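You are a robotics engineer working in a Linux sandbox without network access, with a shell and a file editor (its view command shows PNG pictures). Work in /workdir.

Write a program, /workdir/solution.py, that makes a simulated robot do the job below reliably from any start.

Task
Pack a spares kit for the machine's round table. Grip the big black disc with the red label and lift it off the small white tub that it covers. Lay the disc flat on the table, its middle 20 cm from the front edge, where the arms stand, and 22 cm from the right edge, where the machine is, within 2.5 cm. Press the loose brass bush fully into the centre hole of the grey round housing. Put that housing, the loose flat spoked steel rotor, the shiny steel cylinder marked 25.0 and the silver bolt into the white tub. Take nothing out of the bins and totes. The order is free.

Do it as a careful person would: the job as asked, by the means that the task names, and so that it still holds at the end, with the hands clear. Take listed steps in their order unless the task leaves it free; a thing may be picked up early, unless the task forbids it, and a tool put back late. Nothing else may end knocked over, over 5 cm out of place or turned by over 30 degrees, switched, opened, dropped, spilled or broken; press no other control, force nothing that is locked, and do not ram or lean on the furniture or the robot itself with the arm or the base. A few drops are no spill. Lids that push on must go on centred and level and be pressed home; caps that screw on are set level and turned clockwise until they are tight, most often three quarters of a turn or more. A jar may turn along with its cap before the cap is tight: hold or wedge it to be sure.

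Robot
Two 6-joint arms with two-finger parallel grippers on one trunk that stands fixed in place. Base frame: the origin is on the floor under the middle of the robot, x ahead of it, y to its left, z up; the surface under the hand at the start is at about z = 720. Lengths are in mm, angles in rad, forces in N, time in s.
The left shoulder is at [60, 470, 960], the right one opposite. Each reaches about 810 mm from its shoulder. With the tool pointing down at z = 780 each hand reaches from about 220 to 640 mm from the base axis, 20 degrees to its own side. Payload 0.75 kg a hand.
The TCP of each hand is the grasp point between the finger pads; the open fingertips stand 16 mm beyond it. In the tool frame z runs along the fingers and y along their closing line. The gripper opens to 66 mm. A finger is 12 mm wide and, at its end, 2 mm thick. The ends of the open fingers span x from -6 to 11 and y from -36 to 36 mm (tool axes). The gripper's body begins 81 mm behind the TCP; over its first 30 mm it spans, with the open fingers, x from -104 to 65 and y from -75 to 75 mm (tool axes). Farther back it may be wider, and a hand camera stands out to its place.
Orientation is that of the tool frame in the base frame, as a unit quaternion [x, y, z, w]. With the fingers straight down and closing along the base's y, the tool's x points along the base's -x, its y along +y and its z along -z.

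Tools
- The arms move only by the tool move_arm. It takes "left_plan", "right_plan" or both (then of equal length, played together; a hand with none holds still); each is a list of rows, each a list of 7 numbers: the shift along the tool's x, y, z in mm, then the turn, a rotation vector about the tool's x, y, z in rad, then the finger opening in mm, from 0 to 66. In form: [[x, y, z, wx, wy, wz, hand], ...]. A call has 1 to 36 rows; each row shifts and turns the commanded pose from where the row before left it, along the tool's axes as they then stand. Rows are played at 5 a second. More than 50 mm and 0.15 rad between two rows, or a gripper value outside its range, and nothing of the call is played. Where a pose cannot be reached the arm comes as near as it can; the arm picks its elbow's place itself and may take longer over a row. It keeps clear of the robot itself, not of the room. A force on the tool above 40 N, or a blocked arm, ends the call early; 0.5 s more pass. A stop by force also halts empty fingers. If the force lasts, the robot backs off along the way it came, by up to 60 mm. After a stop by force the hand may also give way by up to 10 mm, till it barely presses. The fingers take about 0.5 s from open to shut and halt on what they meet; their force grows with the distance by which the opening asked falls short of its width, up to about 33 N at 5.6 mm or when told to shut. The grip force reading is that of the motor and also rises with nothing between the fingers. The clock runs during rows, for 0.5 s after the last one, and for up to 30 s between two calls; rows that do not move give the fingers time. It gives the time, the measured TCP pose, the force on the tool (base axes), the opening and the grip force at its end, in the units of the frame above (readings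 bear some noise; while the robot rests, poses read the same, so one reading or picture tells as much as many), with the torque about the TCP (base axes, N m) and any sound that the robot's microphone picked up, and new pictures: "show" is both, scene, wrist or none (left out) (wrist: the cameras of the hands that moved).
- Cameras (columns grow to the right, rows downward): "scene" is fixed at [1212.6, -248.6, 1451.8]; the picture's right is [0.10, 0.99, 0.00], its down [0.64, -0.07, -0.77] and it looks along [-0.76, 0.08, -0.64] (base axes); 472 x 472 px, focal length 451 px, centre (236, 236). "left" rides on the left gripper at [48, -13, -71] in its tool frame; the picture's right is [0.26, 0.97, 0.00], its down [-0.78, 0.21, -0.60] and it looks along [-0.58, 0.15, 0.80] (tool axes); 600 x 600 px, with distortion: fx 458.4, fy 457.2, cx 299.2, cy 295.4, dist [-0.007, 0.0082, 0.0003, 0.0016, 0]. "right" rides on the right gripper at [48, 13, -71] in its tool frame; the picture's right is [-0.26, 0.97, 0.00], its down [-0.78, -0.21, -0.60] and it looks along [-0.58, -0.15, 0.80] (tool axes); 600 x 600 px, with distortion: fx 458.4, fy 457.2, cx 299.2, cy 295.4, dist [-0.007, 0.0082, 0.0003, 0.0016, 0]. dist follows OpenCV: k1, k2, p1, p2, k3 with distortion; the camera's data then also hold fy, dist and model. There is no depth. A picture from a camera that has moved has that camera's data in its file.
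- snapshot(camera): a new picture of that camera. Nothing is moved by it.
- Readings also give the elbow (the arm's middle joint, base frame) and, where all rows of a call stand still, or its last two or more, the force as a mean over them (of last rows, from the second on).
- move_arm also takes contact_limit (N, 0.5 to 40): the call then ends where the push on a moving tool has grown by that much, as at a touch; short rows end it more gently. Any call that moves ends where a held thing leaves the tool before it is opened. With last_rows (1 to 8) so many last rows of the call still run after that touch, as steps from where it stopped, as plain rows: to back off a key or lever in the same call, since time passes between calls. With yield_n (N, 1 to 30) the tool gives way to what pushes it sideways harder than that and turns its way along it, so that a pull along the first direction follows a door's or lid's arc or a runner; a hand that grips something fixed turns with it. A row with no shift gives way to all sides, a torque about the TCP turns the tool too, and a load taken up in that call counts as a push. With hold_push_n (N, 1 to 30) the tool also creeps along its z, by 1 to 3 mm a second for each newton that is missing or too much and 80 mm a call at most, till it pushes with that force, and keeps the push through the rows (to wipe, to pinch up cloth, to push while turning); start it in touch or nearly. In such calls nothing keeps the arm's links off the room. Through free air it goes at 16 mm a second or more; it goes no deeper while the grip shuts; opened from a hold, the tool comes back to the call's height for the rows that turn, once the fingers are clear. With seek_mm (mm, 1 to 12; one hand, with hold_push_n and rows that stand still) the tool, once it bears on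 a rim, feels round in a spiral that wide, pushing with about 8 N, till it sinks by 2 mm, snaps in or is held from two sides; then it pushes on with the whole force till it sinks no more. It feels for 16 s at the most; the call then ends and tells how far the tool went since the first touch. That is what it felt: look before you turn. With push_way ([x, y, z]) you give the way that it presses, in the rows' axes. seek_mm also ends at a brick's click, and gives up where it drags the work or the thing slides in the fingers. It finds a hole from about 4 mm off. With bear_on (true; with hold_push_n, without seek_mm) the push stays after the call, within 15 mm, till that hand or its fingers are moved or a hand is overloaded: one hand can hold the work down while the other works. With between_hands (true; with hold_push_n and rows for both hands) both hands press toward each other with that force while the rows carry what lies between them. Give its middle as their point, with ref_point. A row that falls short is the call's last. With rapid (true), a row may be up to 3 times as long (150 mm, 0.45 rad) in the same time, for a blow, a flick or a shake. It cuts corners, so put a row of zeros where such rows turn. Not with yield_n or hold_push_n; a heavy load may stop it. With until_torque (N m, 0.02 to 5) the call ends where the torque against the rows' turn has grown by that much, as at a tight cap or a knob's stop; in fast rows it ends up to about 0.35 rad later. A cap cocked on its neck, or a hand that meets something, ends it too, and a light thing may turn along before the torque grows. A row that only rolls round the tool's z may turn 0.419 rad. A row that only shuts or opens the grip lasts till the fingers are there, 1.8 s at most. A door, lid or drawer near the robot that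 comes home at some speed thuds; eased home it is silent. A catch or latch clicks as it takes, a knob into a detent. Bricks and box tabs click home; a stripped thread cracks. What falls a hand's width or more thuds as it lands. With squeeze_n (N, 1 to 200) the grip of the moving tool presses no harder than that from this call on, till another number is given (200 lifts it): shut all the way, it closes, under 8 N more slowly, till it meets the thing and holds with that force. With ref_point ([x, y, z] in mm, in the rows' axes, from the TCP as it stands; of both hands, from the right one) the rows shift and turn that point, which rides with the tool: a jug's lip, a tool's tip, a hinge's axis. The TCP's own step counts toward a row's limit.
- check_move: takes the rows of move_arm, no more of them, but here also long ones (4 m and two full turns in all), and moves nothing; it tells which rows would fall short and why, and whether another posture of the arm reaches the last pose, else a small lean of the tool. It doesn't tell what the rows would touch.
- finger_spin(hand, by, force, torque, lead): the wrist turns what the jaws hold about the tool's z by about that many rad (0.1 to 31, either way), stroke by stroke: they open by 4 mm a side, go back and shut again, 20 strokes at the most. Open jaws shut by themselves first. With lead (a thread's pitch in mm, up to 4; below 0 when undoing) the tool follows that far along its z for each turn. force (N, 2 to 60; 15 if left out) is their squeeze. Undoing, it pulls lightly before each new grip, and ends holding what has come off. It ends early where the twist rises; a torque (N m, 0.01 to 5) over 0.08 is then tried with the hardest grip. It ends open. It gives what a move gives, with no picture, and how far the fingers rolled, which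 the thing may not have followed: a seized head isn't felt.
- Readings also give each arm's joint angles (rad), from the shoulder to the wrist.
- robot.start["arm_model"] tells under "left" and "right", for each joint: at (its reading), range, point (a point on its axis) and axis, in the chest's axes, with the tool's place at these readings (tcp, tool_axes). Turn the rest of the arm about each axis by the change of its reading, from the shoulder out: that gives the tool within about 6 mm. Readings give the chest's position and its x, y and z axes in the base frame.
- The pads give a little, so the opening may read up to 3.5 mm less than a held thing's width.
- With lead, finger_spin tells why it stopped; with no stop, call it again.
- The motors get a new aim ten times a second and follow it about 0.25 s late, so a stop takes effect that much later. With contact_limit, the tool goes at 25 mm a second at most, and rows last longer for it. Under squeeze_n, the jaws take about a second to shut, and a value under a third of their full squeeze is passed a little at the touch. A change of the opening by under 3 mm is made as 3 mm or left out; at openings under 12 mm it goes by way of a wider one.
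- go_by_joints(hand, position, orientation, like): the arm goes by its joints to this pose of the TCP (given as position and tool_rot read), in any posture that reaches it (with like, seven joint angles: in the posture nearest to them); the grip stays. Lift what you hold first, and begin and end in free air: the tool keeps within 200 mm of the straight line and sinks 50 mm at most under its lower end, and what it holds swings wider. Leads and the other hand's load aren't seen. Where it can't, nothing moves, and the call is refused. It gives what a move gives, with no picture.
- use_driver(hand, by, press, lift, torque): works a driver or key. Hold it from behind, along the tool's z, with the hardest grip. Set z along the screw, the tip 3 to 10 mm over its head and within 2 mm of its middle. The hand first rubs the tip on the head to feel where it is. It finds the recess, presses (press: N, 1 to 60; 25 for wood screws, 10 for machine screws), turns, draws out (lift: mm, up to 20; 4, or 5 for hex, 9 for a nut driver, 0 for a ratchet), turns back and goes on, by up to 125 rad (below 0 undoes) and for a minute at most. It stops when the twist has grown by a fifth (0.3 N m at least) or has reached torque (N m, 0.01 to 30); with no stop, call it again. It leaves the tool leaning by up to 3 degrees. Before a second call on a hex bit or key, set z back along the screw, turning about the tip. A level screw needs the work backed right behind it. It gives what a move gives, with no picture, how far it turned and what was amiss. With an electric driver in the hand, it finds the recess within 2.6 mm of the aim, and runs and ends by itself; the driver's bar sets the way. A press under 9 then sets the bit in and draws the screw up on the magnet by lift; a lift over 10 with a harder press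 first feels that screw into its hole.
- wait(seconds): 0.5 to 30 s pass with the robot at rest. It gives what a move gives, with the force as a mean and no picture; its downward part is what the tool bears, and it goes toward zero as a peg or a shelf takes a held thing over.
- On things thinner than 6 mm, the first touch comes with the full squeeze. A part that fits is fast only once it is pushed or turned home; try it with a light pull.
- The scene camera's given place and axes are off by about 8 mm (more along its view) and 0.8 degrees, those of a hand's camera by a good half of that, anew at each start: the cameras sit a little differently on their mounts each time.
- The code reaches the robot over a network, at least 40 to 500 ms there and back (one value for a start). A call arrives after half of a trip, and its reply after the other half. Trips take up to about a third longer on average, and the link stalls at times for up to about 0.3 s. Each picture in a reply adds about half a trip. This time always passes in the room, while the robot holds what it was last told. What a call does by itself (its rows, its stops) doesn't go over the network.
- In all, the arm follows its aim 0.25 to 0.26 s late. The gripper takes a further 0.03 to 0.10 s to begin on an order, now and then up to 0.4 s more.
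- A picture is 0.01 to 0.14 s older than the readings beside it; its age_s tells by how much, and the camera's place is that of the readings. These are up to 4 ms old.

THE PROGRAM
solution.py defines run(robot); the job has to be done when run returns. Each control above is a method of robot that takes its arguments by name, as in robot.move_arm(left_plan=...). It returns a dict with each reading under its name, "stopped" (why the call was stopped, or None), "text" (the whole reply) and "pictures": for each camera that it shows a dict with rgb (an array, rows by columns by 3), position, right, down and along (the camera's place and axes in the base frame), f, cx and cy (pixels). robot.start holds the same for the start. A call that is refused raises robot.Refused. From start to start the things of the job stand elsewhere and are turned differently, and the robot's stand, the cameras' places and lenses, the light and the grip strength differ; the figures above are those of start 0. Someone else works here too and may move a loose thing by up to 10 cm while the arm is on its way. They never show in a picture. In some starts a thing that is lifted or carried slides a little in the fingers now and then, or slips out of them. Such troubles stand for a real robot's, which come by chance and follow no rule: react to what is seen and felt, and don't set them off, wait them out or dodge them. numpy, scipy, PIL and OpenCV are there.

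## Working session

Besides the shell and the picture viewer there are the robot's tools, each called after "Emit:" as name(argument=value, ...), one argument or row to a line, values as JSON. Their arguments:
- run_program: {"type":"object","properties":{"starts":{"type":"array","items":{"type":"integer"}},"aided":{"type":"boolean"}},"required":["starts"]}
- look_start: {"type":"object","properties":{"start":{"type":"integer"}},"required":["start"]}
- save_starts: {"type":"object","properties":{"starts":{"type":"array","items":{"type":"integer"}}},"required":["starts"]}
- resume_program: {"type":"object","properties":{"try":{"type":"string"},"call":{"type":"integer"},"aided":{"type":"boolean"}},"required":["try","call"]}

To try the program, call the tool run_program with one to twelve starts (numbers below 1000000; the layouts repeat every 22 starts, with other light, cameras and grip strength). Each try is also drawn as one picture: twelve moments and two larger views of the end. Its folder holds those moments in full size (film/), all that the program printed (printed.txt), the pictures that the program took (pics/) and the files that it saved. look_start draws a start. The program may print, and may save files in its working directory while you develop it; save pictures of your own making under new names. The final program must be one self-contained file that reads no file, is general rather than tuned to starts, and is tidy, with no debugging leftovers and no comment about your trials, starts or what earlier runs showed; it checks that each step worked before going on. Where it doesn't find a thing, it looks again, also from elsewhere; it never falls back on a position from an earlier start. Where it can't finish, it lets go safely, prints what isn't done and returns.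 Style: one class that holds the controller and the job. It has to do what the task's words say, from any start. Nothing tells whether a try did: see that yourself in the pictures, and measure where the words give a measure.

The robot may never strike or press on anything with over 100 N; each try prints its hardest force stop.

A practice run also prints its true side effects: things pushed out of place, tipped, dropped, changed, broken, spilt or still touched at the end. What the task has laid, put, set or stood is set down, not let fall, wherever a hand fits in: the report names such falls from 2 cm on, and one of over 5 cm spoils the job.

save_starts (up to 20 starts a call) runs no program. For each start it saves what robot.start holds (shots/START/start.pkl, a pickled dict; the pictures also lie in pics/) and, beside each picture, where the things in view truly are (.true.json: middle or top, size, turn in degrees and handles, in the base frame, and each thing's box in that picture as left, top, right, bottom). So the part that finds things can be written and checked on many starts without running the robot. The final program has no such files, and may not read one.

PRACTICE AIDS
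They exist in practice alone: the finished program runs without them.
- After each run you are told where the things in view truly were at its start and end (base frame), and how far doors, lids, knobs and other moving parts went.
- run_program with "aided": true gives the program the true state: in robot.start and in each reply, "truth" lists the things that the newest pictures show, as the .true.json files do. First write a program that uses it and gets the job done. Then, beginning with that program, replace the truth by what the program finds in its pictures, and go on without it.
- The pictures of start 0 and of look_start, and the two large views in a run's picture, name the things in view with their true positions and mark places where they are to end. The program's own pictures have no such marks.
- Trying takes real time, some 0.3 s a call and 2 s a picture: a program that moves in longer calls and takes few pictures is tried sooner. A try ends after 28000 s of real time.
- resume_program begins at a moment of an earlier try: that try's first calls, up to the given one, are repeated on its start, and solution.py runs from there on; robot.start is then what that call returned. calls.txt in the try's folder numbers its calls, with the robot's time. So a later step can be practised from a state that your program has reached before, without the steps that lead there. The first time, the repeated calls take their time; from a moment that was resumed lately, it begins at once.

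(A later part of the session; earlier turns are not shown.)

```bash
cd /workdir; ls runs/004_start0 runs/004_start0/pics | head -70; grep -E '^left t|^/' runs/004_start0/printed.txt; cat runs/004_start0/calls.txt | head -5; python3 -c "
import pickle
L=pickle.load(open('runs/004_start0/log.pkl','rb'))
for t,r in L:
    x=[l for l in r['text'].split('\n') if not l.startswith(('left_','right_','chest','t:'))]
    print(x)
print(L[5][1].keys()); print(L[5][1]['truth'])
"
```

```text
runs/004_start0:
calls.txt
film
film.png
log.pkl
pics
printed.txt
solution.py

runs/004_start0/pics:
000_left.json
000_left.png
000_right.json
000_right.png
000_scene.json
000_scene.png
004_left.json
004_left.png
006_left.json
006_left.png
007_left.json
007_left.png
008_left.json
008_left.png
009_left.json
009_left.png
011_left.json
011_left.png
012_left.json
012_left.png
013_left.json
013_left.png
015_left.json
015_left.png
016_left.json
016_left.png
017_left.json
017_left.png
019_left.json
019_left.png
020_left.json
020_left.png
021_left.json
021_left.png
022_left.json
022_left.png
024_left.json
024_left.png
025_left.json
025_left.png
025_scene.json
025_scene.png
/workdir/runs/004_start0 ['.link', 'solution.py', 'printed.txt', 'pics'] True
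left t 1.2 cmd [347.6  68.5 986.8] err [0.  0.1 0. ] [0. 0. 0.] F [1.8, -2.1, 2.2] None
left t 2.5 cmd [347.6  68.5 986.8] err [ 0.   0.1 -0.1] [0. 0. 0.] F [2.5, -2.3, 2.0] None
left t 3.7 cmd [347.6  68.5 986.8] err [-0.1  0.1 -0.1] [0. 0. 0.] F [1.2, -1.9, 1.8] None
left t 5.1 cmd [400.  60. 980.] err [-2.5  0.8  3.2] [-0.34 -0.34  0.23] F [-18.8, 22.6, -10.2] None
left t 6.2 cmd [480.  60. 980.] err [-31.6   0.6   5.1] [-0.57 -0.57  0.23] F [-13.6, 13.0, -4.6] None
left t 7.1 cmd [480.   0. 980.] err [-32.   61.1   0.4] [0.   0.   0.23] F [-12.6, 14.1, -3.0] None
left t 8.9 cmd [400.   0. 980.] err [-29.3  58.2 -12. ] [0.69 0.46 0.23] F [17.5, -24.1, 5.1] None
left t 10.8 cmd [400.  60. 900.] err [-33.2  59.8 -10.8] [0.8  0.69 0.23] F [14.1, -16.6, -0.4] None
left t 12.5 cmd [440.  60. 900.] err [-33.7  61.4   1.8] [-0.24 -0.3  -0.08] F [-19.3, 17.1, -2.8] None
left t 15.0 cmd [440.  60. 900.] err [-32.1  62.2 -11. ] [0.83 1.28 0.23] F [17.3, -16.2, -0.1] None
left t 18.5 cmd [440.  60. 900.] err [-32.2  61.8 -10.5] [0.66 1.21 0.13] F [9.0, -8.0, -2.8] None
left t 20.8 cmd [440.  60. 900.] err [-31.8  62.  -10.1] [0.8  1.15 0.34] F [9.1, -7.9, -2.8] None
left t 22.4 cmd [400.  60. 850.] err [-32.2  61.9 -11.2] [0.92 1.03 0.  ] F [13.0, -16.1, -3.7] None
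left t 23.7 cmd [420.  40. 850.] err [-32.5  60.9   3.2] [-0.46 -0.23  0.  ] F [-14.2, 15.8, -1.8] None
left t 25.2 cmd [420.  20. 820.] err [-32.7  63.4   3.5] [0.   0.23 0.  ] F [-12.7, 15.8, 3.2] None
left t 26.7 cmd [430.  10. 790.] err [-33.   62.6   3.2] [0.   0.23 0.  ] F [-11.7, 15.7, 3.3] None
left t 28.4 cmd [400.  40. 850.] err [-29.6  60.4 -10. ] [0.46 0.57 0.  ] F [13.1, -14.7, -5.5] None
left t 30.5 cmd [400.  60. 980.] err [-33.4  61.3 -13.1] [1.15 1.26 0.11] F [-3.7, 2.0, -9.0] None
left t 32.0 cmd [400.  60. 980.] err [-32.9  61.6 -11.7] [1.03 1.15 0.11] F [-2.9, 2.2, -8.3] None
left t 33.4 cmd [400.  60. 980.] err [-32.7  61.3 -10.9] [1.03 1.15 0.11] F [2.1, -3.5, -5.3] None
1 1.2 s move_arm
2 2.5 s move_arm
3 3.7 s move_arm
4 5.1 s move_arm
5 6.2 s move_arm
[]
["left joints allow a turn about the tool's z of: [4.014, -2.094]"]
["left joints allow a turn about the tool's z of: [4.014, -2.094]"]
["left joints allow a turn about the tool's z of: [4.014, -2.094]"]
["left joints allow a turn about the tool's z of: [3.84, -2.094]"]
['left hand out of reach, approached as far as the arm can: row 2 (row 2: the arm is stretched; short by 4.0 mm and 0.0 rad)', "left joints allow a turn about the tool's z of: [3.84, -2.094]"]
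['left hand out of reach, approached as far as the arm can: row 1 (row 1: the arm is stretched; short by 30.0 mm and 0.0 rad)', "left joints allow a turn about the tool's z of: [3.84, -2.094]"]
["left joints allow a turn about the tool's z of: [3.84, -2.094]"]
["left joints allow a turn about the tool's z of: [3.84, -2.094]"]
["left joints allow a turn about the tool's z of: [3.665, -2.269]"]
["left joints allow a turn about the tool's z of: [3.142, -2.967]"]
["left joints allow a turn about the tool's z of: [4.538, -1.571]"]
["left joints allow a turn about the tool's z of: [3.84, -2.269]"]
["left joints allow a turn about the tool's z of: [3.84, -2.094]"]
["left joints allow a turn about the tool's z of: [3.84, -2.094]"]
["left joints allow a turn about the tool's z of: [3.84, -2.094]"]
["left joints allow a turn about the tool's z of: [3.84, -2.094]"]
["left joints allow a turn about the tool's z of: [3.84, -2.094]"]
["left joints allow a turn about the tool's z of: [3.84, -2.094]"]
["left joints allow a turn about the tool's z of: [3.84, -2.094]"]
["left joints allow a turn about the tool's z of: [3.84, -2.094]"]
dict_keys(['stopped', 'text', 't', 'left_position', 'left_tool_rot', 'left_contact_force', 'left_wrist_torque', 'left_finger_gap', 'left_gripper_force', 'left_joint angles', 'left_elbow', 'left hand out of reach, approached as far as the arm can', 'right_position', 'right_tool_rot', 'right_contact_force', 'right_wrist_torque', 'right_finger_gap', 'right_gripper_force', 'right_joint angles', 'right_elbow', "left joints allow a turn about the tool's z of", 'chest position', 'chest axes', 'truth', 'pictures', 'cmd'])
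[{'name': 'disc', 'centre': [540.0, -162.0, 773.0], 'size': [180.0, 180.0, 56.0], 'yaw': -90.0, 'tilt': 0, 'foot_top_z': [745.0, 801.0], 'handles': [[540.0, -162.0, 796.0]]}, {'name': 'tall housing', 'centre': [369.0, -25.0, 735.0], 'size': [48.0, 48.0, 30.0], 'yaw': -38.0, 'tilt': 0, 'foot_top_z': [720.0, 750.0]}, {'name': 'rotor', 'centre': [528.0, 176.0, 726.0], 'size': [54.0, 54.0, 12.0], 'yaw': -58.0, 'tilt': 0, 'foot_top_z': [720.0, 732.0]}, {'name': 'weighing tub', 'centre': [540.0, -162.0, 750.0], 'size': [110.0, 110.0, 60.0], 'yaw': -90.0, 'tilt': 0, 'foot_top_z': [720.0, 780.0]}, {'name': 'setting master', 'centre': [475.0, 62.0, 732.0], 'size': [48.0, 48.0, 25.0], 'yaw': -155.0, 'tilt': 0, 'foot_top_z': [720.0, 745.0]}, {'name': 'bolt', 'centre': [365.0, -327.0, 729.0], 'size': [58.0, 20.0, 17.0], 'yaw': 2.0, 'tilt': 0, 'foot_top_z': [720.0, 737.0]}, {'name': 'brass bush', 'centre': [430.0, -2.0, 726.0], 'size': [21.0, 21.0, 13.0], 'yaw': -90.0, 'tilt': 0, 'foot_top_z': [720.0, 733.0]}, {'name': 'parts scale tare button', 'centre': [394.0, 263.0, 739.0], 'handles': [[394.0, 263.0, 741.0]], 'moves': 'slides', 'axis': [0.0, 0.0, -1.0], 'now': -0.0, 'shut_open': [0.0, 2.0]}, {'name': 'parts scale', 'centre': [480.0, 318.0, 729.0], 'size': [170.0, 220.0, 18.0], 'yaw': -90.0, 'tilt': 0, 'foot_top_z': [720.0, 738.0]}]
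```

```bash
cd /workdir; cat > tmp/mont.py <<'E'
import sys
from PIL import Image, ImageDraw
def mont(files,out,cols=4,size=450):
    n=len(files); rows=(n+cols-1)//cols
    W=Image.new('RGB',(size*cols,size*rows))
    for i,f in enumerate(files):
        im=Image.open(f).convert('RGB').resize((size,size),Image.LANCZOS) ; ImageDraw.Draw(im).text((3,3),f.split('/')[-1][:-4],fill=(255,255,0))
        W.paste(im,(size*(i%cols),size*(i//cols)))
    W.save(out)
if __name__=='__main__':
    mont(sys.argv[4:],sys.argv[1],int(sys.argv[2]),int(sys.argv[3]))
E
cd runs/004_start0/pics; python3 ../../../tmp/mont.py /workdir/tmp/a.png 4 400 004_left.png 009_left.png 011_left.png 012_left.png 013_left.png 016_left.png 017_left.png 019_left.png 020_left.png 022_left.png 024_left.png 025_left.png
```

```text
(no output)
```

View /workdir/tmp/a.png

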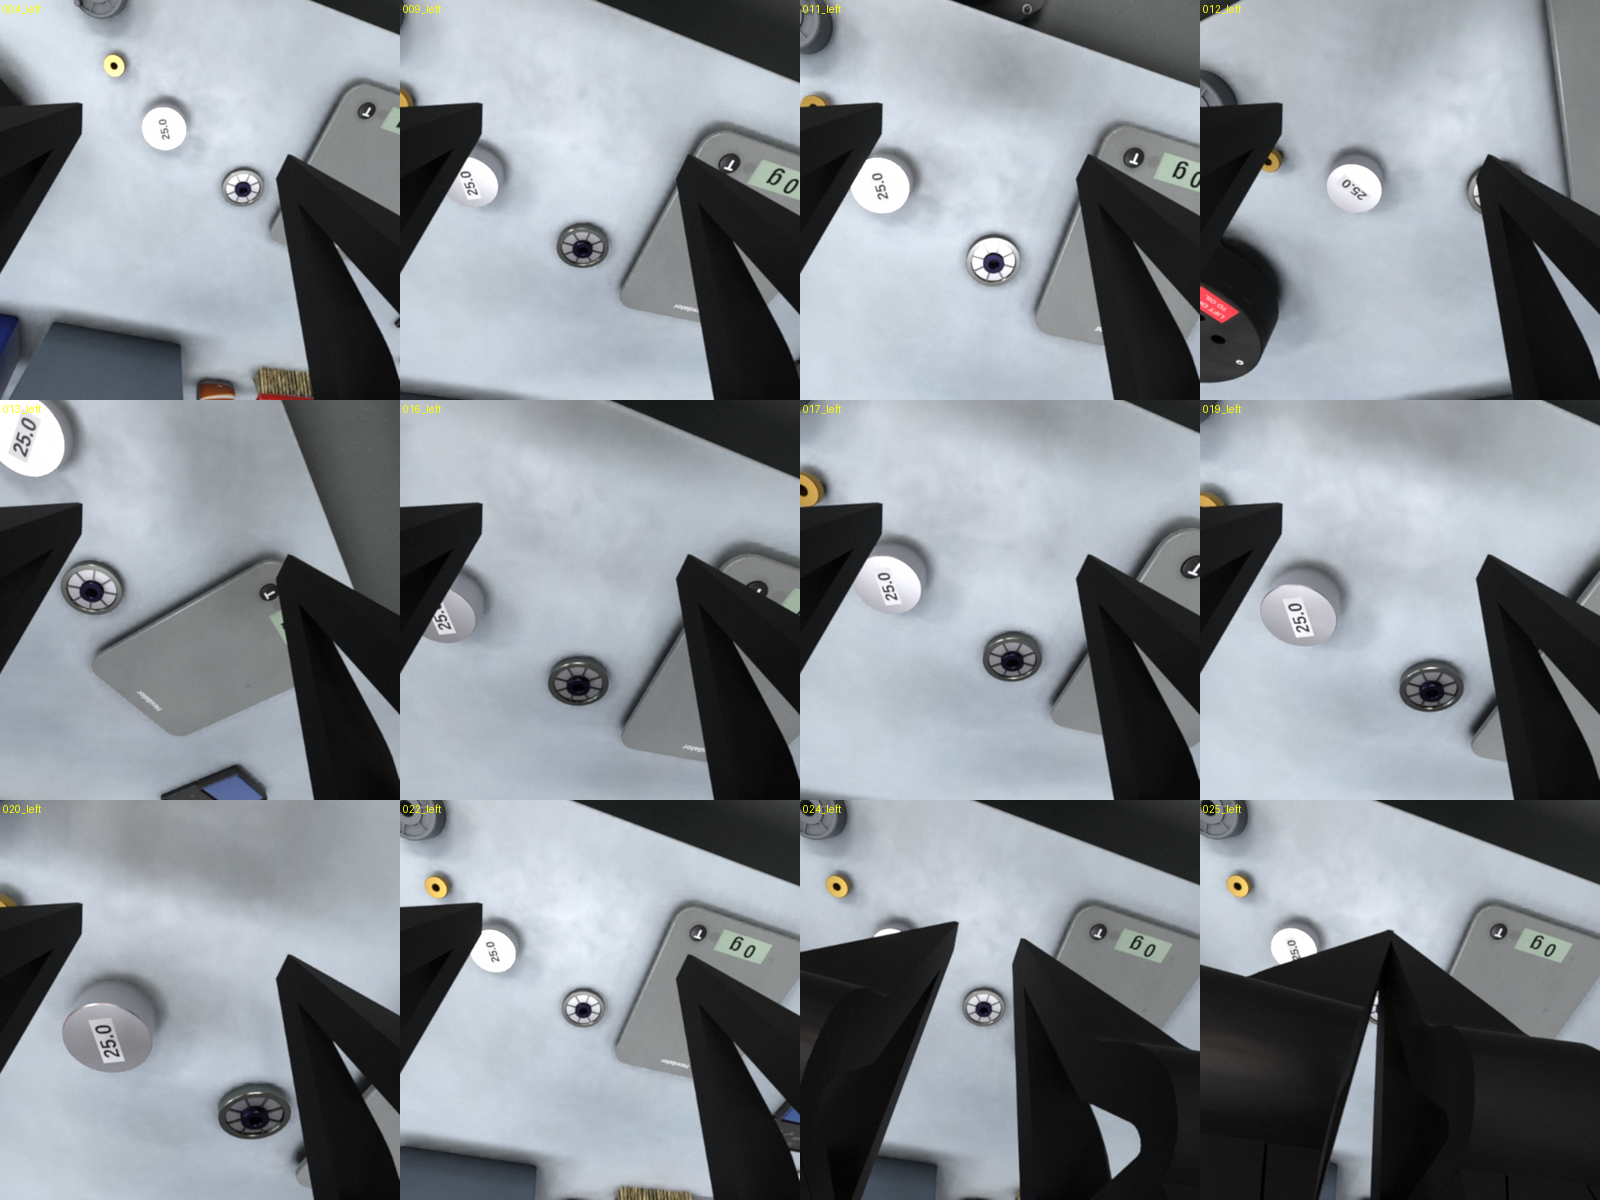

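```bash
cd /workdir; mkdir -p dev; cat > dev/kin.py <<'E'
import numpy as np
from scipy.spatial.transform import Rotation as Rot
J6=[0,1,3,4,5,6]
def rotv(v): return Rot.from_rotvec(v).as_matrix()
def logr(R): return Rot.from_matrix(R).as_rotvec()
class Kin:
    def __init__(s,start,h):
        m=start['arm_model'][h]; c=np.array([0,0,960.])
        s.q0=np.array(m['at'])[J6]; s.pt=np.array(m['point'])[J6]+c
        a=np.array(m['axis'])[J6]; s.ax=a/np.linalg.norm(a,axis=1)[:,None]
        s.p0=np.array(m['tcp'])+c; s.R0=Rot.from_matrix(np.array(m['tool_axes']).T).as_matrix()
        s.rng=np.array(m['range'])[J6]
    def fk(s,q,jac=False):
        R=np.eye(3);t=np.zeros(3);A=[];P=[]
        for a,p,d in zip(s.ax,s.pt,q-s.q0):
            A.append(R@a);P.append(R@p+t)
            Rj=rotv(a*d); t=t+R@(p-Rj@p); R=R@Rj
        p=R@s.p0+t; R=R@s.R0
        if not jac: return p,R
        A=np.array(A);P=np.array(P)
        return p,R,np.vstack([np.cross(A,p-P).T,A.T])
    def ik(s,p,R,q):
        q=np.array(q,float)
        for i in range(50):
            pp,RR,J=s.fk(q,True)
            e=np.r_[p-pp,200*logr(R@RR.T)]; J=J*np.r_[1,1,1,200,200,200][:,None]
            if np.abs(e).max()<1e-3: break
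            d=J.T@np.linalg.solve(J@J.T+4*np.eye(6),e); q+=d*min(1,0.3/np.abs(d).max())
        return q,np.abs(e).max()
def pose(r,h): return np.array(r[h+'_position']),Rot.from_quat(r[h+'_tool_rot']).as_matrix()
def joints(r,h): return np.array(r[h+'_joint angles'])[J6]
E
cat > tmp/t1.py <<'E'
import sys,pickle; sys.path.insert(0,'dev')
from kin import *
np.set_printoptions(suppress=True,linewidth=200,precision=2)
L=pickle.load(open('runs/004_start0/log.pkl','rb')); K=Kin(L[0][1],'left')
print(K.fk(np.zeros(6)))
for i,(t,r) in enumerate(L[1:]):
    q=joints(r,'left'); p,R=pose(r,'left'); pp,RR,J=K.fk(q,True)
    pc,Rc=r['cmd']; 
    if i>=6: pc=pc+[-31.5,61,0]
    qm,_=K.ik(p,R,q); qc,_=K.ik(pc,Rc,q)
    w=np.r_[np.array(r['left_contact_force'])/1000,r['left_wrist_torque']]
    print(i,pp-p,np.degrees(logr(RR@R.T)),'e',1000*(qc-qm),'tau',J.T@w)
E
python3 tmp/t1.py
```

```text
(array([ 119.53,  470.06, 1759.73]), array([[ 1.,  0., -0.],
       [-0.,  1.,  0.],
       [ 0., -0.,  1.]]))
0 [ 0.44  0.25 -0.28] [0.05 0.   0.1 ] e [ 0.12  0.34 -0.56  0.    0.22  0.12] tau [-0.11 -0.88 -1.09  0.02 -0.41 -0.01]
1 [ 0.44  0.25 -0.18] [0.05 0.   0.1 ] e [ 0.12  0.33 -0.88  0.    0.55  0.12] tau [-0.33 -0.8  -1.18 -0.1  -0.56 -0.01]
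2 [ 0.3   0.58 -0.77] [0.14 0.07 0.1 ] e [-0.05  0.58 -1.28 -0.    0.71 -0.05] tau [ 0.08 -0.71 -0.88  0.09 -0.32 -0.01]
3 [-0.1  -0.32  0.05] [-0.11  0.08 -0.08] e [ -2.98  20.01 -24.83   0.83  13.26  -6.92] tau [0.03 4.27 7.87 0.06 5.43 0.04]
4 [-0.36 -0.33  0.25] [-0.11  0.04 -0.05] e [-38.5   19.99   5.06   0.38 -12.05 -42.39] tau [0.5  1.86 3.03 0.17 3.5  0.03]
5 [-0.47 -0.29  0.18] [-0.1   0.01 -0.05] e [ 29.85  28.64  15.89  -0.06 -48.08  25.81] tau [-0.34  0.86  2.42 -0.15  3.34  0.03]
6 [ 0.09 -0.51  0.19] [ 0.02  0.03 -0.07] e [ -0.18 -29.94  11.39   0.81   4.15  -4.18] tau [ 0.29 -1.92 -7.14  0.2  -5.46 -0.02]
7 [-0.05 -0.3   0.21] [-0.01 -0.03 -0.13] e [ -4.51 -24.28   1.85   0.17   3.99  -8.57] tau [ 0.11 -0.89 -6.18  0.02 -3.89  0.04]
8 [0.28 0.13 0.76] [-0.08 -0.09 -0.07] e [ -2.35  14.7  -19.48   0.02  11.43   1.05] tau [ 0.69  2.41  6.84 -0.38  4.49  0.05]
9 [ 0.18 -0.62  0.36] [-0.03 -0.09 -0.1 ] e [  3.11 -25.61   5.63  -5.78  -6.14   0.8 ] tau [-0.35 -1.16 -6.41 -0.08 -4.26 -0.04]
10 [-0.21 -0.24  0.28] [ 0.08  0.02 -0.1 ] e [  2.93 -23.69   4.08  -7.16  -3.49   2.73] tau [-0.35  0.56 -2.69 -0.07 -2.39 -0.01]
11 [-0.03  0.07 -0.12] [ 0.07 -0.08 -0.08] e [  2.74 -24.39   6.7   -4.45  -6.34  -1.96] tau [-0.47  0.69 -2.56 -0.08 -2.26  0.05]
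12 [0.23 0.27 0.28] [-0.06 -0.11  0.01] e [  1.38 -28.83   8.44  -3.23  -3.53   2.92] tau [ 0.48 -0.32 -5.73  0.1  -3.68 -0.04]
13 [-0.46 -0.18 -0.45] [ 0.07  0.05 -0.12] e [-0.71 12.01 -9.96 -2.56  6.58  0.35] tau [ 0.13  2.72  6.88 -0.06  3.8  -0.05]
14 [-0.13  0.4  -0.11] [ 0.05 -0.03  0.06] e [  2.45  12.32 -10.22  -3.38  -4.69   3.91] tau [-0.23  1.61  6.29 -0.14  4.51 -0.03]
15 [ 0.55 -0.21  0.45] [-0.04 -0.1   0.12] e [ 0.96 11.08 -9.7  -3.42 -3.97  2.51] tau [-0.62  1.99  6.15 -0.29  4.37 -0.03]
16 [ 0.32 -0.19  0.46] [-0.02 -0.04  0.  ] e [  3.26 -28.23  13.47  -2.78   2.19   4.5 ] tau [-0.26 -0.16 -5.59 -0.09 -4.41 -0.02]
17 [-0.08 -0.23  0.44] [-0.11 -0.01 -0.03] e [ -1.22 -22.44  -9.03  -3.33   1.93  -2.76] tau [0.63 3.72 3.16 0.24 0.31 0.05]
18 [ 0.21 -0.01 -0.07] [-0.    0.1  -0.04] e [ -0.07 -20.03  -8.08  -3.12   1.38  -1.65] tau [0.32 3.38 2.84 0.02 0.22 0.01]
19 [ 0.01  0.29 -0.87] [-0.    0.1  -0.04] e [ -0.18 -20.89  -4.02  -3.12  -1.81  -1.77] tau [ 0.33  2.31  0.38  0.09 -1.02  0.01]
```

```bash
cd /workdir; cat > dev/ex.py <<'E'
import numpy as np, pickle
from kin import *
np.set_printoptions(suppress=True,linewidth=200,precision=2)
DOWN=np.diag([-1.,1,-1])
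SH={'left':np.array([60,470.]),'right':np.array([60,-470.])}
def ori(yaw,lean=0,leandir=None):
    """yaw: heading of the camera's look; lean: tool tip leans outward toward leandir"""
    if leandir is None: leandir=yaw
    a=np.radians(leandir)
    return rotv(np.radians(lean)*np.array([np.sin(a),-np.cos(a),0]))@rotv([0,0,np.radians(yaw)])@DOWN
def az(h,p): return np.degrees(np.arctan2(p[1]-SH[h][1],p[0]-SH[h][0]))
class Ex:
    def __init__(s,robot):
        s.r=robot; st=robot.start; s.log=[('start',st)]; s.last=st
        s.cmd={h:pose(st,h) for h in SH}; s.K={h:Kin(st,h) for h in SH}; s.g={h:66 for h in SH}
    def go(s,h,p,R,g=None,show=None,step=30,hold=2,quiet=False,tag=None,**kw):
        if g is None: g=s.g[h]
        s.g[h]=g
        p0,R0=s.cmd[h]; p=np.array(p,float)
        qc,e=s.K[h].ik(p,R,joints(s.last,h))
        if e>0.1 or qc[2]<0.3: print('UNREACHABLE',h,p,e,qc); return None
        rv=logr(R0.T@R)
        n=int(max(1,np.ceil(np.linalg.norm(p-p0)/step),np.ceil(np.linalg.norm(rv)/0.12)))
        rows=[];Rc=R0
        for i in range(n):
            rows.append([*(Rc.T@(p-p0)/n),*(rv/n),g]); Rc=Rc@rotv(rv/n)
        rows+=[[0,0,0,0,0,0,g]]*hold
        if show: kw['show']=show
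        r=s.r.move_arm(**{h+'_plan':[[float(x) for x in q] for q in rows]},**kw)
        s.cmd[h]=(p,R); s.last=r
        pm,Rm=pose(r,h); qm,_=s.K[h].ik(pm,Rm,joints(r,h))
        if not quiet: print(h,'t',r['t'],'cmd',p,'err',pm-p,'eq',1000*(qc-qm),'F',r[h+'_contact_force'],'gap',r[h+'_finger_gap'],r['stopped'] or '', 'SHORT' if 'out of reach' in r['text'] else '')
        r['cmd']=(p,R); r['qc']=qc; r['qm']=qm; r['tag']=tag; s.log.append((h,r))
        return r
    def snap(s,cam):
        r=s.r.snapshot(camera=cam); s.log.append(('snap',r)); return r
    def save(s): pickle.dump(s.log,open('log.pkl','wb'))
E
cat > solution.py <<'E'
import sys; sys.path.insert(0,'/workdir/dev')
from ex import *
def run(robot):
    E=Ex(robot); h='left'
    p=np.array([400,100,830.]); R=ori(az(h,p),15)
    E.go(h,p,R)
    a=np.radians(az(h,p)); rad=np.array([np.cos(a),np.sin(a),0]); tan=np.array([-np.sin(a),np.cos(a),0])
    for d,n in [(np.array([0,0,-3.]),6),(np.array([0,0,3.]),9),(2*rad,6),(-2*rad,8),(tan,5),(-tan,7)]:
        print('dir',d)
        for i in range(n):
            p=p+d; E.go(h,p,R)
    print('creep')
    E.go(h,p+[0,0,-30],R,hold=0)
    for i in range(4): E.go(h,p+[0,0,-30],R,hold=4)
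    r=robot.wait(seconds=10); print(r['text'])
    r=E.snap('left'); print(r['text'],r.keys())
    r=robot.check_move(left_plan=[[0,0,0,0,0,0,66],[-300,0,0,0,0,0,66]]); print(r)
    E.save()
E
```

```text
(no output)
```

Emit:
run_program(
  starts=[0],
  aided=true,
)

```text
start 0: the program ran to its end; ended at 71 s after 50 calls; force stops 0; side effects: none; picture: runs/005_start0/film.png
truly, at the start (base frame, mm): disc middle [540.0, -162.0, 773.0], turned -90.0 degrees; tall housing middle [369.0, -25.0, 735.0], turned -38.0 degrees; rotor middle [528.0, 176.0, 726.0], turned -58.0 degrees; weighing tub middle [540.0, -162.0, 750.0], turned -90.0 degrees; setting master middle [475.0, 62.0, 732.0], turned -155.0 degrees; bolt middle [365.0, -327.0, 729.0], turned 2.0 degrees; brass bush middle [430.0, -2.0, 726.0], turned -90.0 degrees; parts scale tare button middle [394.0, 263.0, 739.0], slid to -0.0 (shut 0.0, open 2.0); parts scale middle [480.0, 318.0, 729.0], turned -90.0 degrees
truly, at the end (base frame, mm): disc middle [540.0, -162.0, 773.0], turned -90.0 degrees; tall housing middle [369.0, -25.0, 735.0], turned -38.0 degrees; rotor middle [528.0, 176.0, 726.0], turned -58.0 degrees; weighing tub middle [540.0, -162.0, 750.0], turned -90.0 degrees; setting master middle [475.0, 62.0, 732.0], turned -155.0 degrees; bolt middle [365.0, -327.0, 729.0], turned 2.0 degrees; brass bush middle [430.0, -2.0, 726.0], turned -90.0 degrees; parts scale tare button middle [394.0, 263.0, 739.0], slid to -0.0 (shut 0.0, open 2.0); parts scale middle [480.0, 318.0, 729.0], turned -90.0 degrees
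truly, parts that move: parts scale tare button slides from 0 (shut) to 2 (open) mm: -0 at the start, -0 to -0 on the way, -0 at the end
rce: [-2.1, 1.6, 2.5]
left_mean force: [-0.63, 1.22, 3.84]
left_wrist_torque: [0.18, 0.13, -0.02]
left_finger_gap: 65.9
left_gripper_force: 0.0
left_joint angles: [0.831, 0.546, 0.0, 1.667, 0.005, 0.658, 0.0]
left_elbow: [199.0, 317.0, 1185.0]
right_position: [360.3, -262.4, 994.1]
right_tool_rot: [-0.001, 1.0, -0.005, -0.003]
right_contact_force: [0.6, 0.8, -0.2]
right_mean force: [0.08, 0.05, 0.16]
right_wrist_torque: [0.04, 0.02, 0.01]
right_finger_gap: 65.9
right_gripper_force: 0.0
right_joint angles: [0.607, 0.049, 0.0, 1.733, -0.005, 1.372, 0.606]
right_elbow: [121.0, -427.8, 1257.1]
chest position: [0.1, -0.1, 960.2]
chest axes: [[1.0, 0.0, 0.0], [0.0, 1.0, 0.0], [0.0, 0.0, 1.0]]
taken dict_keys(['stopped', 'text', 'taken', 'truth', 'pictures'])
{'stopped': None, 'text': 'left hand would fall short: row 2 (row 2: joint 2 at its end (1 is at the shoulder); short by 140.0 mm and 0.0 rad; no clear posture reaches the last pose from here)', 'left hand would fall short': 'row 2 (row 2: joint 2 at its end (1 is at the shoulder); short by 140.0 mm and 0.0 rad; no clear posture reaches the last pose from here)', 'truth': [{'name': 'disc', 'centre': [540.0, -162.0, 773.0], 'size': [180.0, 180.0, 56.0], 'yaw': -90.0, 'tilt': 0, 'foot_top_z': [745.0, 801.0], 'handles': [[540.0, -162.0, 796.0]]}, {'name': 'tall housing', 'centre': [369.0, -25.0, 735.0], 'size': [48.0, 48.0, 30.0], 'yaw': -38.0, 'tilt': 0, 'foot_top_z': [720.0, 750.0]}, {'name': 'rotor', 'centre': [528.0, 176.0, 726.0], 'size': [54.0, 54.0, 12.0], 'yaw': -58.0, 'tilt': 0, 'foot_top_z': [720.0, 732.0]}, {'name': 'weighing tub', 'centre': [540.0, -162.0, 750.0], 'size': [110.0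, 110.0, 60.0], 'yaw': -90.0, 'tilt': 0, 'foot_top_z': [720.0, 780.0]}, {'name': 'setting master', 'centre': [475.0, 62.0, 732.0], 'size': [48.0, 48.0, 25.0], 'yaw': -155.0, 'tilt': 0, 'foot_top_z': [720.0, 745.0]}, {'name': 'bolt', 'centre': [365.0, -327.0, 729.0], 'size': [58.0, 20.0, 17.0], 'yaw': 2.0, 'tilt': 0, 'foot_top_z': [720.0, 737.0]}, {'name': 'brass bush', 'centre': [430.0, -2.0, 726.0], 'size': [21.0, 21.0, 13.0], 'yaw': -90.0, 'tilt': 0, 'foot_top_z': [720.0, 733.0]}, {'name': 'parts scale tare button', 'centre': [394.0, 263.0, 739.0], 'handles': [[394.0, 263.0, 741.0]], 'moves': 'slides', 'axis': [0.0, 0.0, -1.0], 'now': -0.0, 'shut_open': [0.0, 2.0]}, {'name': 'parts scale', 'centre': [480.0, 318.0, 729.0], 'size': [170.0, 220.0, 18.0], 'yaw': -90.0, 'tilt': 0, 'foot_top_z': [720.0, 738.0]}], 'pictures': {}}
```

```bash
cd /workdir; d=$(ls -d runs/* | tail -1); grep -E '^left t|^dir|^creep' $d/printed.txt | sed 's/gap.*//; s/^left //' | cut -c1-170 | head -34
```

```text
t 2.6 cmd [400. 100. 830.] err [ 0.1 -2.3  9.5] eq [-1.99 19.12  0.23 -3.61 -3.72 -0.22] F [0.8, -2.4, 6.0] 
dir [ 0.  0. -3.]
t 3.9 cmd [400. 100. 827.] err [ 0.5 -2.3  9.3] eq [-1.34 18.18  1.13 -3.91 -3.67  0.65] F [2.8, -4.6, 5.4] 
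t 5.1 cmd [400. 100. 824.] err [ 0.7 -2.4  8.6] eq [-1.16 16.48  1.39 -4.03 -2.23  0.93] F [1.4, -2.0, 5.7] 
t 6.3 cmd [400. 100. 821.] err [ 1.2 -2.6  9.1] eq [-1.   16.99  2.08 -2.9  -1.62  0.35] F [2.2, -3.8, 5.7] 
t 7.5 cmd [400. 100. 818.] err [ 1.  -2.6  9. ] eq [-0.97 16.56  2.86 -4.18 -3.79  1.27] F [1.8, -3.0, 5.7] 
t 8.7 cmd [400. 100. 815.] err [ 1.5 -2.9  8.8] eq [-0.51 16.67  0.89 -4.79  2.5   2.19] F [4.0, -4.1, 6.2] 
t 9.9 cmd [400. 100. 812.] err [ 1.6 -2.7  9.2] eq [-0.6  16.76  2.92 -2.74 -2.11 -1.16] F [1.2, -2.1, 5.3] 
dir [0. 0. 3.]
t 11.2 cmd [400. 100. 815.] err [ 1.1 -2.4  5.6] eq [-0.62 10.54  0.06 -4.02  5.15 -0.29] F [4.3, -4.5, 4.1] 
t 12.6 cmd [400. 100. 818.] err [ 0.6 -2.   2.3] eq [-0.48  5.14 -3.09 -5.35 11.88  0.77] F [2.4, -2.9, -0.5] 
t 13.8 cmd [400. 100. 821.] err [-0.7 -0.8 -1.1] eq [-0.93 -0.42 -4.72 -4.64  9.87  0.85] F [3.3, -5.2, -2.0] 
t 15.0 cmd [400. 100. 824.] err [-1.8  0.5 -4.8] eq [-0.61 -7.33 -4.87 -5.3   6.24  1.59] F [2.1, -3.0, -3.9] 
t 16.2 cmd [400. 100. 827.] err [-2.9  1.6 -7.8] eq [ -1.35 -11.84  -7.3   -2.92   5.92  -1.59] F [0.9, -0.5, -5.6] 
t 17.5 cmd [400. 100. 830.] err [ -3.6   2.4 -10.7] eq [ -1.39 -16.23 -10.16  -2.57   8.73  -1.88] F [0.6, 0.5, -7.2] 
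t 18.7 cmd [400. 100. 833.] err [ -4.3   3.2 -13.6] eq [ -1.11 -21.44 -11.09  -3.41   8.41  -1.85] F [-1.3, 0.3, -9.6] 
t 19.9 cmd [400. 100. 836.] err [ -4.5   3.1 -14.1] eq [ -0.29 -22.36 -11.22  -8.08   8.54   4.73] F [0.5, -0.9, -9.2] 
t 21.1 cmd [400. 100. 839.] err [ -4.4   2.9 -14.4] eq [ -0.43 -23.23 -10.78  -7.96   8.98   4.47] F [-2.5, 3.4, -8.9] 
dir [ 1.35 -1.47  0.  ]
t 22.3 cmd [401.35  98.53 839.  ] err [ -3.85   2.57 -11.5 ] eq [ -0.28 -16.64 -12.08  -7.11   9.94   4.02] F [-4.8, 5.4, -7.2] 
t 23.5 cmd [402.71  97.05 839.  ] err [-3.71  2.65 -9.3 ] eq [  0.51 -11.47 -13.    -8.85   8.3    5.91] F [-5.3, 5.0, -6.1] 
t 24.8 cmd [404.06  95.58 839.  ] err [-3.16  2.22 -6.2 ] eq [  0.1   -5.96 -11.28  -6.44   4.93   4.69] F [-5.4, 6.0, -4.6] 
t 26.0 cmd [405.41  94.11 839.  ] err [-3.01  1.69 -3.1 ] eq [ -0.35   0.25 -11.04  -6.55   2.91   4.27] F [-7.9, 8.4, -3.6] 
t 27.2 cmd [406.77  92.64 839.  ] err [-2.37  1.16 -0.2 ] eq [ -0.34   5.88 -11.02  -5.68   3.51   3.7 ] F [-9.4, 10.4, -2.5] 
t 28.4 cmd [408.12  91.16 839.  ] err [-2.32  1.14  1.9 ] eq [  0.58  11.78 -14.48  -8.96   6.29   6.67] F [-11.5, 12.2, -0.5] 
dir [-1.35  1.47 -0.  ]
t 29.6 cmd [406.77  92.64 839.  ] err [-0.77 -0.74  2.5 ] eq [ 0.02  6.82 -3.65 -7.76  2.47  6.15] F [-2.7, 3.0, 1.2] 
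t 30.8 cmd [405.41  94.11 839.  ] err [ 0.29 -1.81  2.  ] eq [ 0.42  0.76  5.69 -8.9  -2.88  6.47] F [6.9, -7.1, 2.6] 
t 32.1 cmd [404.06  95.58 839.  ] err [-0.06 -1.18 -1.3 ] eq [ 0.25 -6.18  6.67 -7.07 -3.95  5.18] F [8.4, -10.5, 1.3] 
t 33.3 cmd [402.71  97.05 839.  ] err [-0.91 -0.55 -4.4 ] eq [ -0.42 -10.8    3.65  -6.07  -0.85   1.26] F [9.7, -12.0, -0.5] 
t 34.5 cmd [401.35  98.53 839.  ] err [-1.35 -0.33 -6.4 ] eq [ -0.9  -15.09   4.24  -5.61  -1.58   0.51] F [10.9, -11.8, -2.7] 
t 35.7 cmd [400. 100. 839.] err [-0.9 -0.4 -8.8] eq [  0.43 -22.09   7.91  -8.48  -1.9    3.73] F [12.8, -12.6, -2.9] 
t 37.0 cmd [398.65 101.47 839.  ] err [ -1.25  -0.27 -10.4 ] eq [ -1.2  -25.67   8.5   -3.75  -2.3   -0.96] F [13.3, -14.7, -3.5] 
t 38.2 cmd [397.29 102.95 839.  ] err [ -1.69   0.05 -10.9 ] eq [ -1.44 -25.17   5.4   -3.69   0.3   -1.23] F [13.4, -14.7, -3.9] 
```

```bash
cd /workdir; d=$(ls -d runs/* | tail -1); grep -E '^left t|^dir|^creep' $d/printed.txt | sed 's/gap.*//; s/^left //; s/cmd \[[^]]*\]//' | cut -c1-170 | tail -20; grep -E "^left_position" $d/printed.txt
```

```text
dir [0.74 0.68 0.  ]
t 39.4  err [ -2.43  -0.02 -10.  ] eq [ -2.68 -22.34   3.93  -3.5   -1.16  -0.75] F [11.9, -13.9, -4.7] 
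t 40.6  err [-2.37  0.   -9.9 ] eq [ -2.55 -22.22   4.11  -3.48  -1.47  -0.63] F [13.1, -14.5, -4.0] 
t 41.8  err [-2.6  -0.08 -9.8 ] eq [ -3.06 -21.75   3.65  -3.23  -1.5   -1.3 ] F [8.2, -9.2, -5.4] 
t 43.0  err [-2.34  0.55 -9.7 ] eq [ -2.15 -19.95   0.45  -2.01   1.83  -3.02] F [11.1, -12.7, -4.8] 
t 44.2  err [-3.08 -0.03 -9.6 ] eq [ -4.23 -19.54   0.11  -1.2    1.77  -5.63] F [10.6, -11.9, -5.4] 
dir [-0.74 -0.68 -0.  ]
t 45.5  err [-2.44  0.85 -9.5 ] eq [ -1.85 -18.8   -0.83  -2.12   1.95  -2.65] F [9.7, -10.5, -4.3] 
t 46.7  err [-1.7   1.52 -9.4 ] eq [  0.38 -18.63  -0.72  -2.98   1.68   0.15] F [11.3, -10.5, -3.6] 
t 47.9  err [-1.37  1.9  -9.3 ] eq [  2.77 -18.83   0.24  -8.11  -0.24   7.76] F [7.0, -6.4, -4.1] 
t 49.1  err [-1.33  1.58 -9.  ] eq [  2.25 -18.93   1.62  -7.65  -1.4    5.08] F [10.6, -9.2, -4.3] 
t 50.3  err [-0.99  1.95 -8.9 ] eq [  3.38 -18.61   1.44  -8.11  -1.53   6.51] F [5.4, -5.6, -3.6] 
t 51.5  err [-0.76  2.43 -8.9 ] eq [  4.95 -16.93  -2.09 -10.31   2.94   9.54] F [6.2, -5.5, -4.4] 
t 52.7  err [-0.92  2.51 -8.7 ] eq [  4.8  -16.1   -2.79 -10.3    2.82   9.39] F [9.3, -9.8, -2.9] 
creep
t 53.6  err [ 3.18 -2.49  9.2 ] eq [ 2.31 14.65  7.12 -3.99 -4.2   2.67] F [4.0, -3.8, 5.5] 
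t 55.2  err [ 2.88 -2.29  7.5 ] eq [ 2.48 11.55  6.24 -5.37 -2.04  3.82] F [2.5, -1.9, 6.5] 
t 56.8  err [ 2.58 -2.19  7.  ] eq [ 2.6  10.53  6.49 -7.14 -3.19  7.04] F [1.6, -0.7, 4.7] 
t 58.4  err [ 2.38 -2.09  6.7 ] eq [ 2.42 10.5   5.31 -7.07 -1.98  6.81] F [1.2, -1.2, 4.3] 
t 60.0  err [ 2.18 -1.99  6.3 ] eq [ 2.25 10.27  4.08 -7.   -0.51  6.59] F [-0.3, -0.8, 4.3] 
left_position: [396.9, 99.9, 813.3]
```

```bash
cd /workdir; cat >> dev/ex.py <<'E'

class Ex2(Ex):
    """with dead band compensation"""
    def __init__(s,robot):
        super().__init__(robot); s.f=open('out.txt','w')
        s.mid={h:np.array([0,-3,-2,0,1,0])*1e-3 for h in SH}
        s.half={h:np.array([3,19,8,4,5,2])*1e-3 for h in SH}
    def say(s,*a): print(*a,file=s.f,flush=True)
    def rows(s,h,poses,g):
        p0,R0=s.cmd[h]; rows=[]
        for p,R in poses:
            rv=logr(R0.T@R)
            n=int(max(1,np.ceil(np.linalg.norm(p-p0)/s.step),np.ceil(np.linalg.norm(rv)/0.12)))
            for i in range(n):
                rows.append([float(x) for x in (*(R0.T@(p-p0)/n),*(rv/n),g)]); R0=R0@rotv(rv/n)
            p0,R0=p,R
        s.cmd[h]=(p0,R0)
        return rows
    def q(s,h):
        return s.K[h].ik(*pose(s.last,h),joints(s.last,h))[0]
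    def to(s,h,p,R,g=None,show=None,step=35,tag=None,**kw):
        if g is None: g=s.g[h]
        s.g[h]=g; s.step=step; K=s.K[h]; p=np.array(p,float)
        q0=s.q(h); q1,e=K.ik(p,R,q0)
        if e>0.1 or q1[2]<0.4 or (q1<K.rng[:,0]).any() or (q1>K.rng[:,1]).any(): s.say('UNREACHABLE',h,p,e,q1); return None
        pm,Rm=pose(s.last,h); d=np.linalg.norm(p-pm); f=min(1,15/max(d,1e-6))
        qb,_=K.ik(p+f*(pm-p),R@rotv(f*logr(R.T@Rm)),q1)
        sg=np.clip((q1-qb)/0.002,-1,1)
        A=K.fk(q1+s.mid[h]+sg*s.half[h]); B=K.fk(q1+s.mid[h])
        rows=s.rows(h,[A,A,B,B],g)
        if show: kw['show']=show
        r=s.r.move_arm(**{h+'_plan':rows},**kw); s.last=r
        pm,Rm=pose(r,h); qm=s.q(h)
        s.say(h,'t',r['t'],'to',p,'err',pm-p,'sg',np.round(sg).astype(int),'eq',np.round(1000*(qm-q1),1),'F',r[h+'_contact_force'],r['stopped'] or '', 'SHORT' if 'out of reach' in r['text'] else '')
        r['cmd']=(p,R); r['sg']=sg; r['qm']=qm; r['tag']=tag; s.log.append((h,r))
        return r
    def aim(s,h,X,dist,yaw,lean,leandir=None,v=230):
        """TCP pose at which the camera sees X at row v, dist away"""
        R=ori(yaw,lean,leandir); sy=1 if h=='left' else -1
        c=np.array([48,-13*sy,-71.]); al=np.array([-.58,.15*sy,.8]); dn=np.array([-.78,.21*sy,-.6])
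        ray=al+dn*(v-295)/457; ray/=np.linalg.norm(ray)
        return np.array(X)-R@(c+dist*ray),R
E
cat > solution.py <<'E'
import sys; sys.path.insert(0,'/workdir/dev')
from ex import *
def run(robot):
    E=Ex2(robot)
    T={t['name']:np.array(t['centre']) for t in robot.start['truth'] if 'centre' in t and t['centre'][0]<690}
    h='left'
    X=(T['brass bush']+T['setting master']+T['tall housing']+T['rotor'])/4
    a=az(h,X)
    for dist,dy,lean,ld in [(380,0,0,0),(380,40,0,0),(380,-40,0,0),(320,0,15,0),(320,0,-10,0),(320,70,10,-70),(320,-70,10,70),(380,0,25,0),(300,0,0,0),(300,30,15,40),(300,-30,15,-40),(260,0,10,0),(380,0,0,0)]:
        p,R=E.aim(h,X,dist,a+dy,lean,a+dy+ld,v=200)
        E.to(h,p,R,show='wrist',tag='far')
    # backlash test
    p,R=E.aim(h,X,280,a,10,v=180)
    a_=np.radians(a); rad=np.array([np.cos(a_),np.sin(a_),0]); tan=np.array([-np.sin(a_),np.cos(a_),0])
    for d in [25*rad,-25*rad,25*tan,-25*tan,np.array([0,0,25]),np.array([0,0,-25])]:
        E.to(h,p+d,R); E.to(h,p,R,show='wrist',tag='back')
    for n in ['brass bush','tall housing','rotor','setting master']:
        X=T[n]; a=az(h,X)
        for dist,lean,v in [(170,15,200),(150,45,250)]:
            p,R=E.aim(h,X,dist,a,lean,v=v); p[2]=max(p[2],785)
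            E.to(h,p+[0,0,40],R); E.to(h,p,R,show='wrist',tag=n)
        E.to(h,p+[0,0,60],R)
    E.to(h,[350,300,950],ori(-30))
    h='right'; X=T['disc']; a=az(h,X)
    for dist,lean in [(300,0),(250,20),(170,20)]:
        p,R=E.aim(h,X+[0,0,25],dist,a,lean,v=200); E.to(h,p,R,show='wrist',tag='disc')
    E.save()
E
```

```text
(no output)
```

Emit:
run_program(
  starts=[0],
  aided=true,
)

```text
start 0: the program ran to its end; ended at 106 s after 49 calls; force stops 0; side effects: none; picture: runs/006_start0/film.png
truly, at the start (base frame, mm): disc middle [540.0, -162.0, 773.0], turned -90.0 degrees; tall housing middle [369.0, -25.0, 735.0], turned -38.0 degrees; rotor middle [528.0, 176.0, 726.0], turned -58.0 degrees; weighing tub middle [540.0, -162.0, 750.0], turned -90.0 degrees; setting master middle [475.0, 62.0, 732.0], turned -155.0 degrees; bolt middle [365.0, -327.0, 729.0], turned 2.0 degrees; brass bush middle [430.0, -2.0, 726.0], turned -90.0 degrees; parts scale tare button middle [394.0, 263.0, 739.0], slid to -0.0 (shut 0.0, open 2.0); parts scale middle [480.0, 318.0, 729.0], turned -90.0 degrees
truly, at the end (base frame, mm): disc middle [540.0, -162.0, 773.0], turned -90.0 degrees; tall housing middle [369.0, -25.0, 735.0], turned -38.0 degrees; rotor middle [528.0, 176.0, 726.0], turned -58.0 degrees; weighing tub middle [540.0, -162.0, 750.0], turned -90.0 degrees; setting master middle [475.0, 62.0, 732.0], turned -155.0 degrees; bolt middle [365.0, -327.0, 729.0], turned 2.0 degrees; parts scale tare button middle [394.0, 263.0, 739.0], slid to -0.0 (shut 0.0, open 2.0); brass bush middle [430.0, -2.0, 726.0], turned -90.0 degrees; parts scale middle [480.0, 318.0, 729.0], turned -90.0 degrees; rotor middle [918.0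, -190.0, 730.0], turned -65.0 degrees; rotor middle [918.0, -130.0, 730.0], turned -90.0 degrees; rotor middle [918.0, -250.0, 730.0], turned -40.0 degrees
truly, parts that move: parts scale tare button slides from 0 (shut) to 2 (open) mm: -0 at the start, -0 to -0 on the way, -0 at the end
```

```bash
cd /workdir; d=$(ls -d runs/* | tail -1); cut -c1-170 $d/out.txt | sed 's/ F .*//; s/  */ /g' | head -28; python3 tmp/mont.py tmp/a.png 4 450 $(ls $d/pics/*left.png | tail -8) $(ls $d/pics/*right.png | tail -3)
```

```text
left t 2.6 to [ 357.53 113.15 1003.15] err [-0.23 0.45 -2.55] sg [-1 -1 1 1 -1 -1] eq [-1.8 0.7 7.5 3.6 -5.5 0.2]
left t 5.1 to [ 340.46 39.26 1003.15] err [-1.36 -0.26 0.25] sg [ 1 1 -1 0 1 1] eq [ 3.2 3.5 -6.9 -1.9 9.4 7.3]
left t 9.0 to [ 418.11 158.78 1003.15] err [ 0.29 0.52 -2.25] sg [-1 -1 1 0 -1 -1] eq [-3.7 3.1 2.6 5.8 -1.4 -1.5]
left t 11.7 to [342.09 138.8 919.81] err [1.21 1. 1.49] sg [ 1 -1 1 -1 -1 1] eq [-4.7 -2.8 -1.3 3.3 2.6 -3.5]
left t 13.8 to [405.74 70.79 959.87] err [-1.14 1.61 -2.77] sg [-1 1 -1 1 1 0] eq [-2.2 1. 9. 5.2 3. -2.9]
left t 17.3 to [356.2 29.11 943.83] err [-0.4 1.29 -2.63] sg [ 1 -1 1 -1 -1 1] eq [-0.9 2. 4.7 0.7 0.6 0. ]
left t 22.8 to [444.43 163.27 937.19] err [-0.33 -0.27 -0.99] sg [-1 -1 1 1 -1 -1] eq [-3.1 0.7 2.5 10.7 -2.9 -3.1]
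left t 26.3 to [285.47 190.15 932.05] err [-0.17 0.45 3.65] sg [ 1 -1 1 -1 -1 1] eq [ -3.4 -12.5 2.4 9.4 -0.4 -12.4]
left t 28.4 to [386.01 94.92 930.65] err [-2.01 1.38 0.95] sg [-1 1 -1 1 1 -1] eq [-0.6 -9.4 12.5 4.6 -3.1 0.7]
left t 30.7 to [327.9 37.55 905.92] err [-2.1 1.65 0.58] sg [ 1 1 -1 -1 1 1] eq [ 3.6 -7.7 12. -3.6 -1.2 4.4]
left t 34.0 to [438.55 166.51 912. ] err [ 0.55 1.39 -1.3 ] sg [-1 1 -1 1 1 -1] eq [-7.2 1.7 3.6 11.1 -1.3 -8.7]
left t 36.2 to [381.32 106.04 881.74] err [ -1.02 2.66 -10.24] sg [ 1 1 1 -1 -1 1] eq [-4.9 18.5 4.4 8.3 -1.6 -5.6]
left t 38.3 to [ 357.53 113.15 1003.15] err [ 1.27 0.15 -11.05] sg [ 1 1 -1 0 1 1] eq [-3.4 22.6 1.8 2.6 -1.1 -5.9]
left t 40.4 to [397.65 89.59 904.63] err [-0.15 0.81 -2.63] sg [-1 1 1 0 -1 -1] eq [-1.4 4.2 1.4 1.6 0.2 -1.2]
left t 41.8 to [380.57 107.84 904.63] err [ 0.53 0.06 -2.63] sg [ 1 -1 1 -1 -1 1] eq [-2.2 4.7 1.8 3.9 -5.8 -0.5]
left t 43.3 to [363.49 126.1 904.63] err [ 1.41 -1.1 -1.83] sg [ 1 -1 1 -1 -1 1] eq [-0.6 6.6 -3.3 -0.4 -5.5 0.4]
left t 44.7 to [380.57 107.84 904.63] err [-0.47 0.46 -0.43] sg [ 0 1 -1 0 1 -1] eq [-1.3 1.4 -1.4 4. 5.1 -4.1]
left t 46.2 to [398.83 124.93 904.63] err [-0.23 0.77 0.47] sg [-1 0 0 1 -1 -1] eq [-2.3 -2.3 1.9 4.3 1.3 -5.3]
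left t 47.6 to [380.57 107.84 904.63] err [0.23 0.86 0.17] sg [ 1 1 -1 -1 0 1] eq [-1.9 0.6 -2.1 1. 5.7 -3.4]
left t 49.1 to [362.32 90.76 904.63] err [0.38 1.44 0.77] sg [ 1 1 -1 -1 0 1] eq [-3.3 -0.4 -2.8 2.5 9. -3.7]
left t 50.6 to [380.57 107.84 904.63] err [-0.07 0.26 -0.13] sg [-1 -1 1 1 -1 -1] eq [-1.5 -0.2 0.7 3.7 0.2 0.2]
left t 52.2 to [380.57 107.84 929.63] err [-0.27 -0.44 -0.83] sg [ 0 -1 -1 -1 1 0] eq [-2. 0.7 1.8 8.2 -3.6 -6.2]
left t 53.9 to [380.57 107.84 904.63] err [0.33 0.36 1.57] sg [ 1 1 1 -1 -1 1] eq [-0.9 -0.8 -4.7 -0.2 7.8 -1.9]
left t 55.5 to [380.57 107.84 879.63] err [-0.57 0.46 0.27] sg [ 0 1 1 0 -1 1] eq [-2.4 -1.7 1.6 7.8 1.7 -7.4]
left t 57.2 to [380.57 107.84 904.63] err [-0.57 1.66 -0.93] sg [ 1 -1 -1 -1 1 1] eq [-1.9 -0.5 3.4 1.4 3. 2.8]
left t 59.3 to [400.14 28.45 840.65] err [ 0.56 0.85 -0.55] sg [ 1 1 -1 0 -1 -1] eq [-2.9 0.7 0.5 4.2 0.5 -3. ]
left t 60.9 to [400.14 28.45 800.65] err [ 0.56 0.35 -2.25] sg [ 1 1 1 -1 -1 1] eq [-1.5 5.5 -2.7 1. -0.2 2.7]
left t 63.3 to [388.15 41.14 825. ] err [-0.35 -0.94 -1.3 ] sg [ 1 -1 1 1 -1 -1] eq [ 0.4 4.2 -5.9 -32.5 8. 34. ]
```

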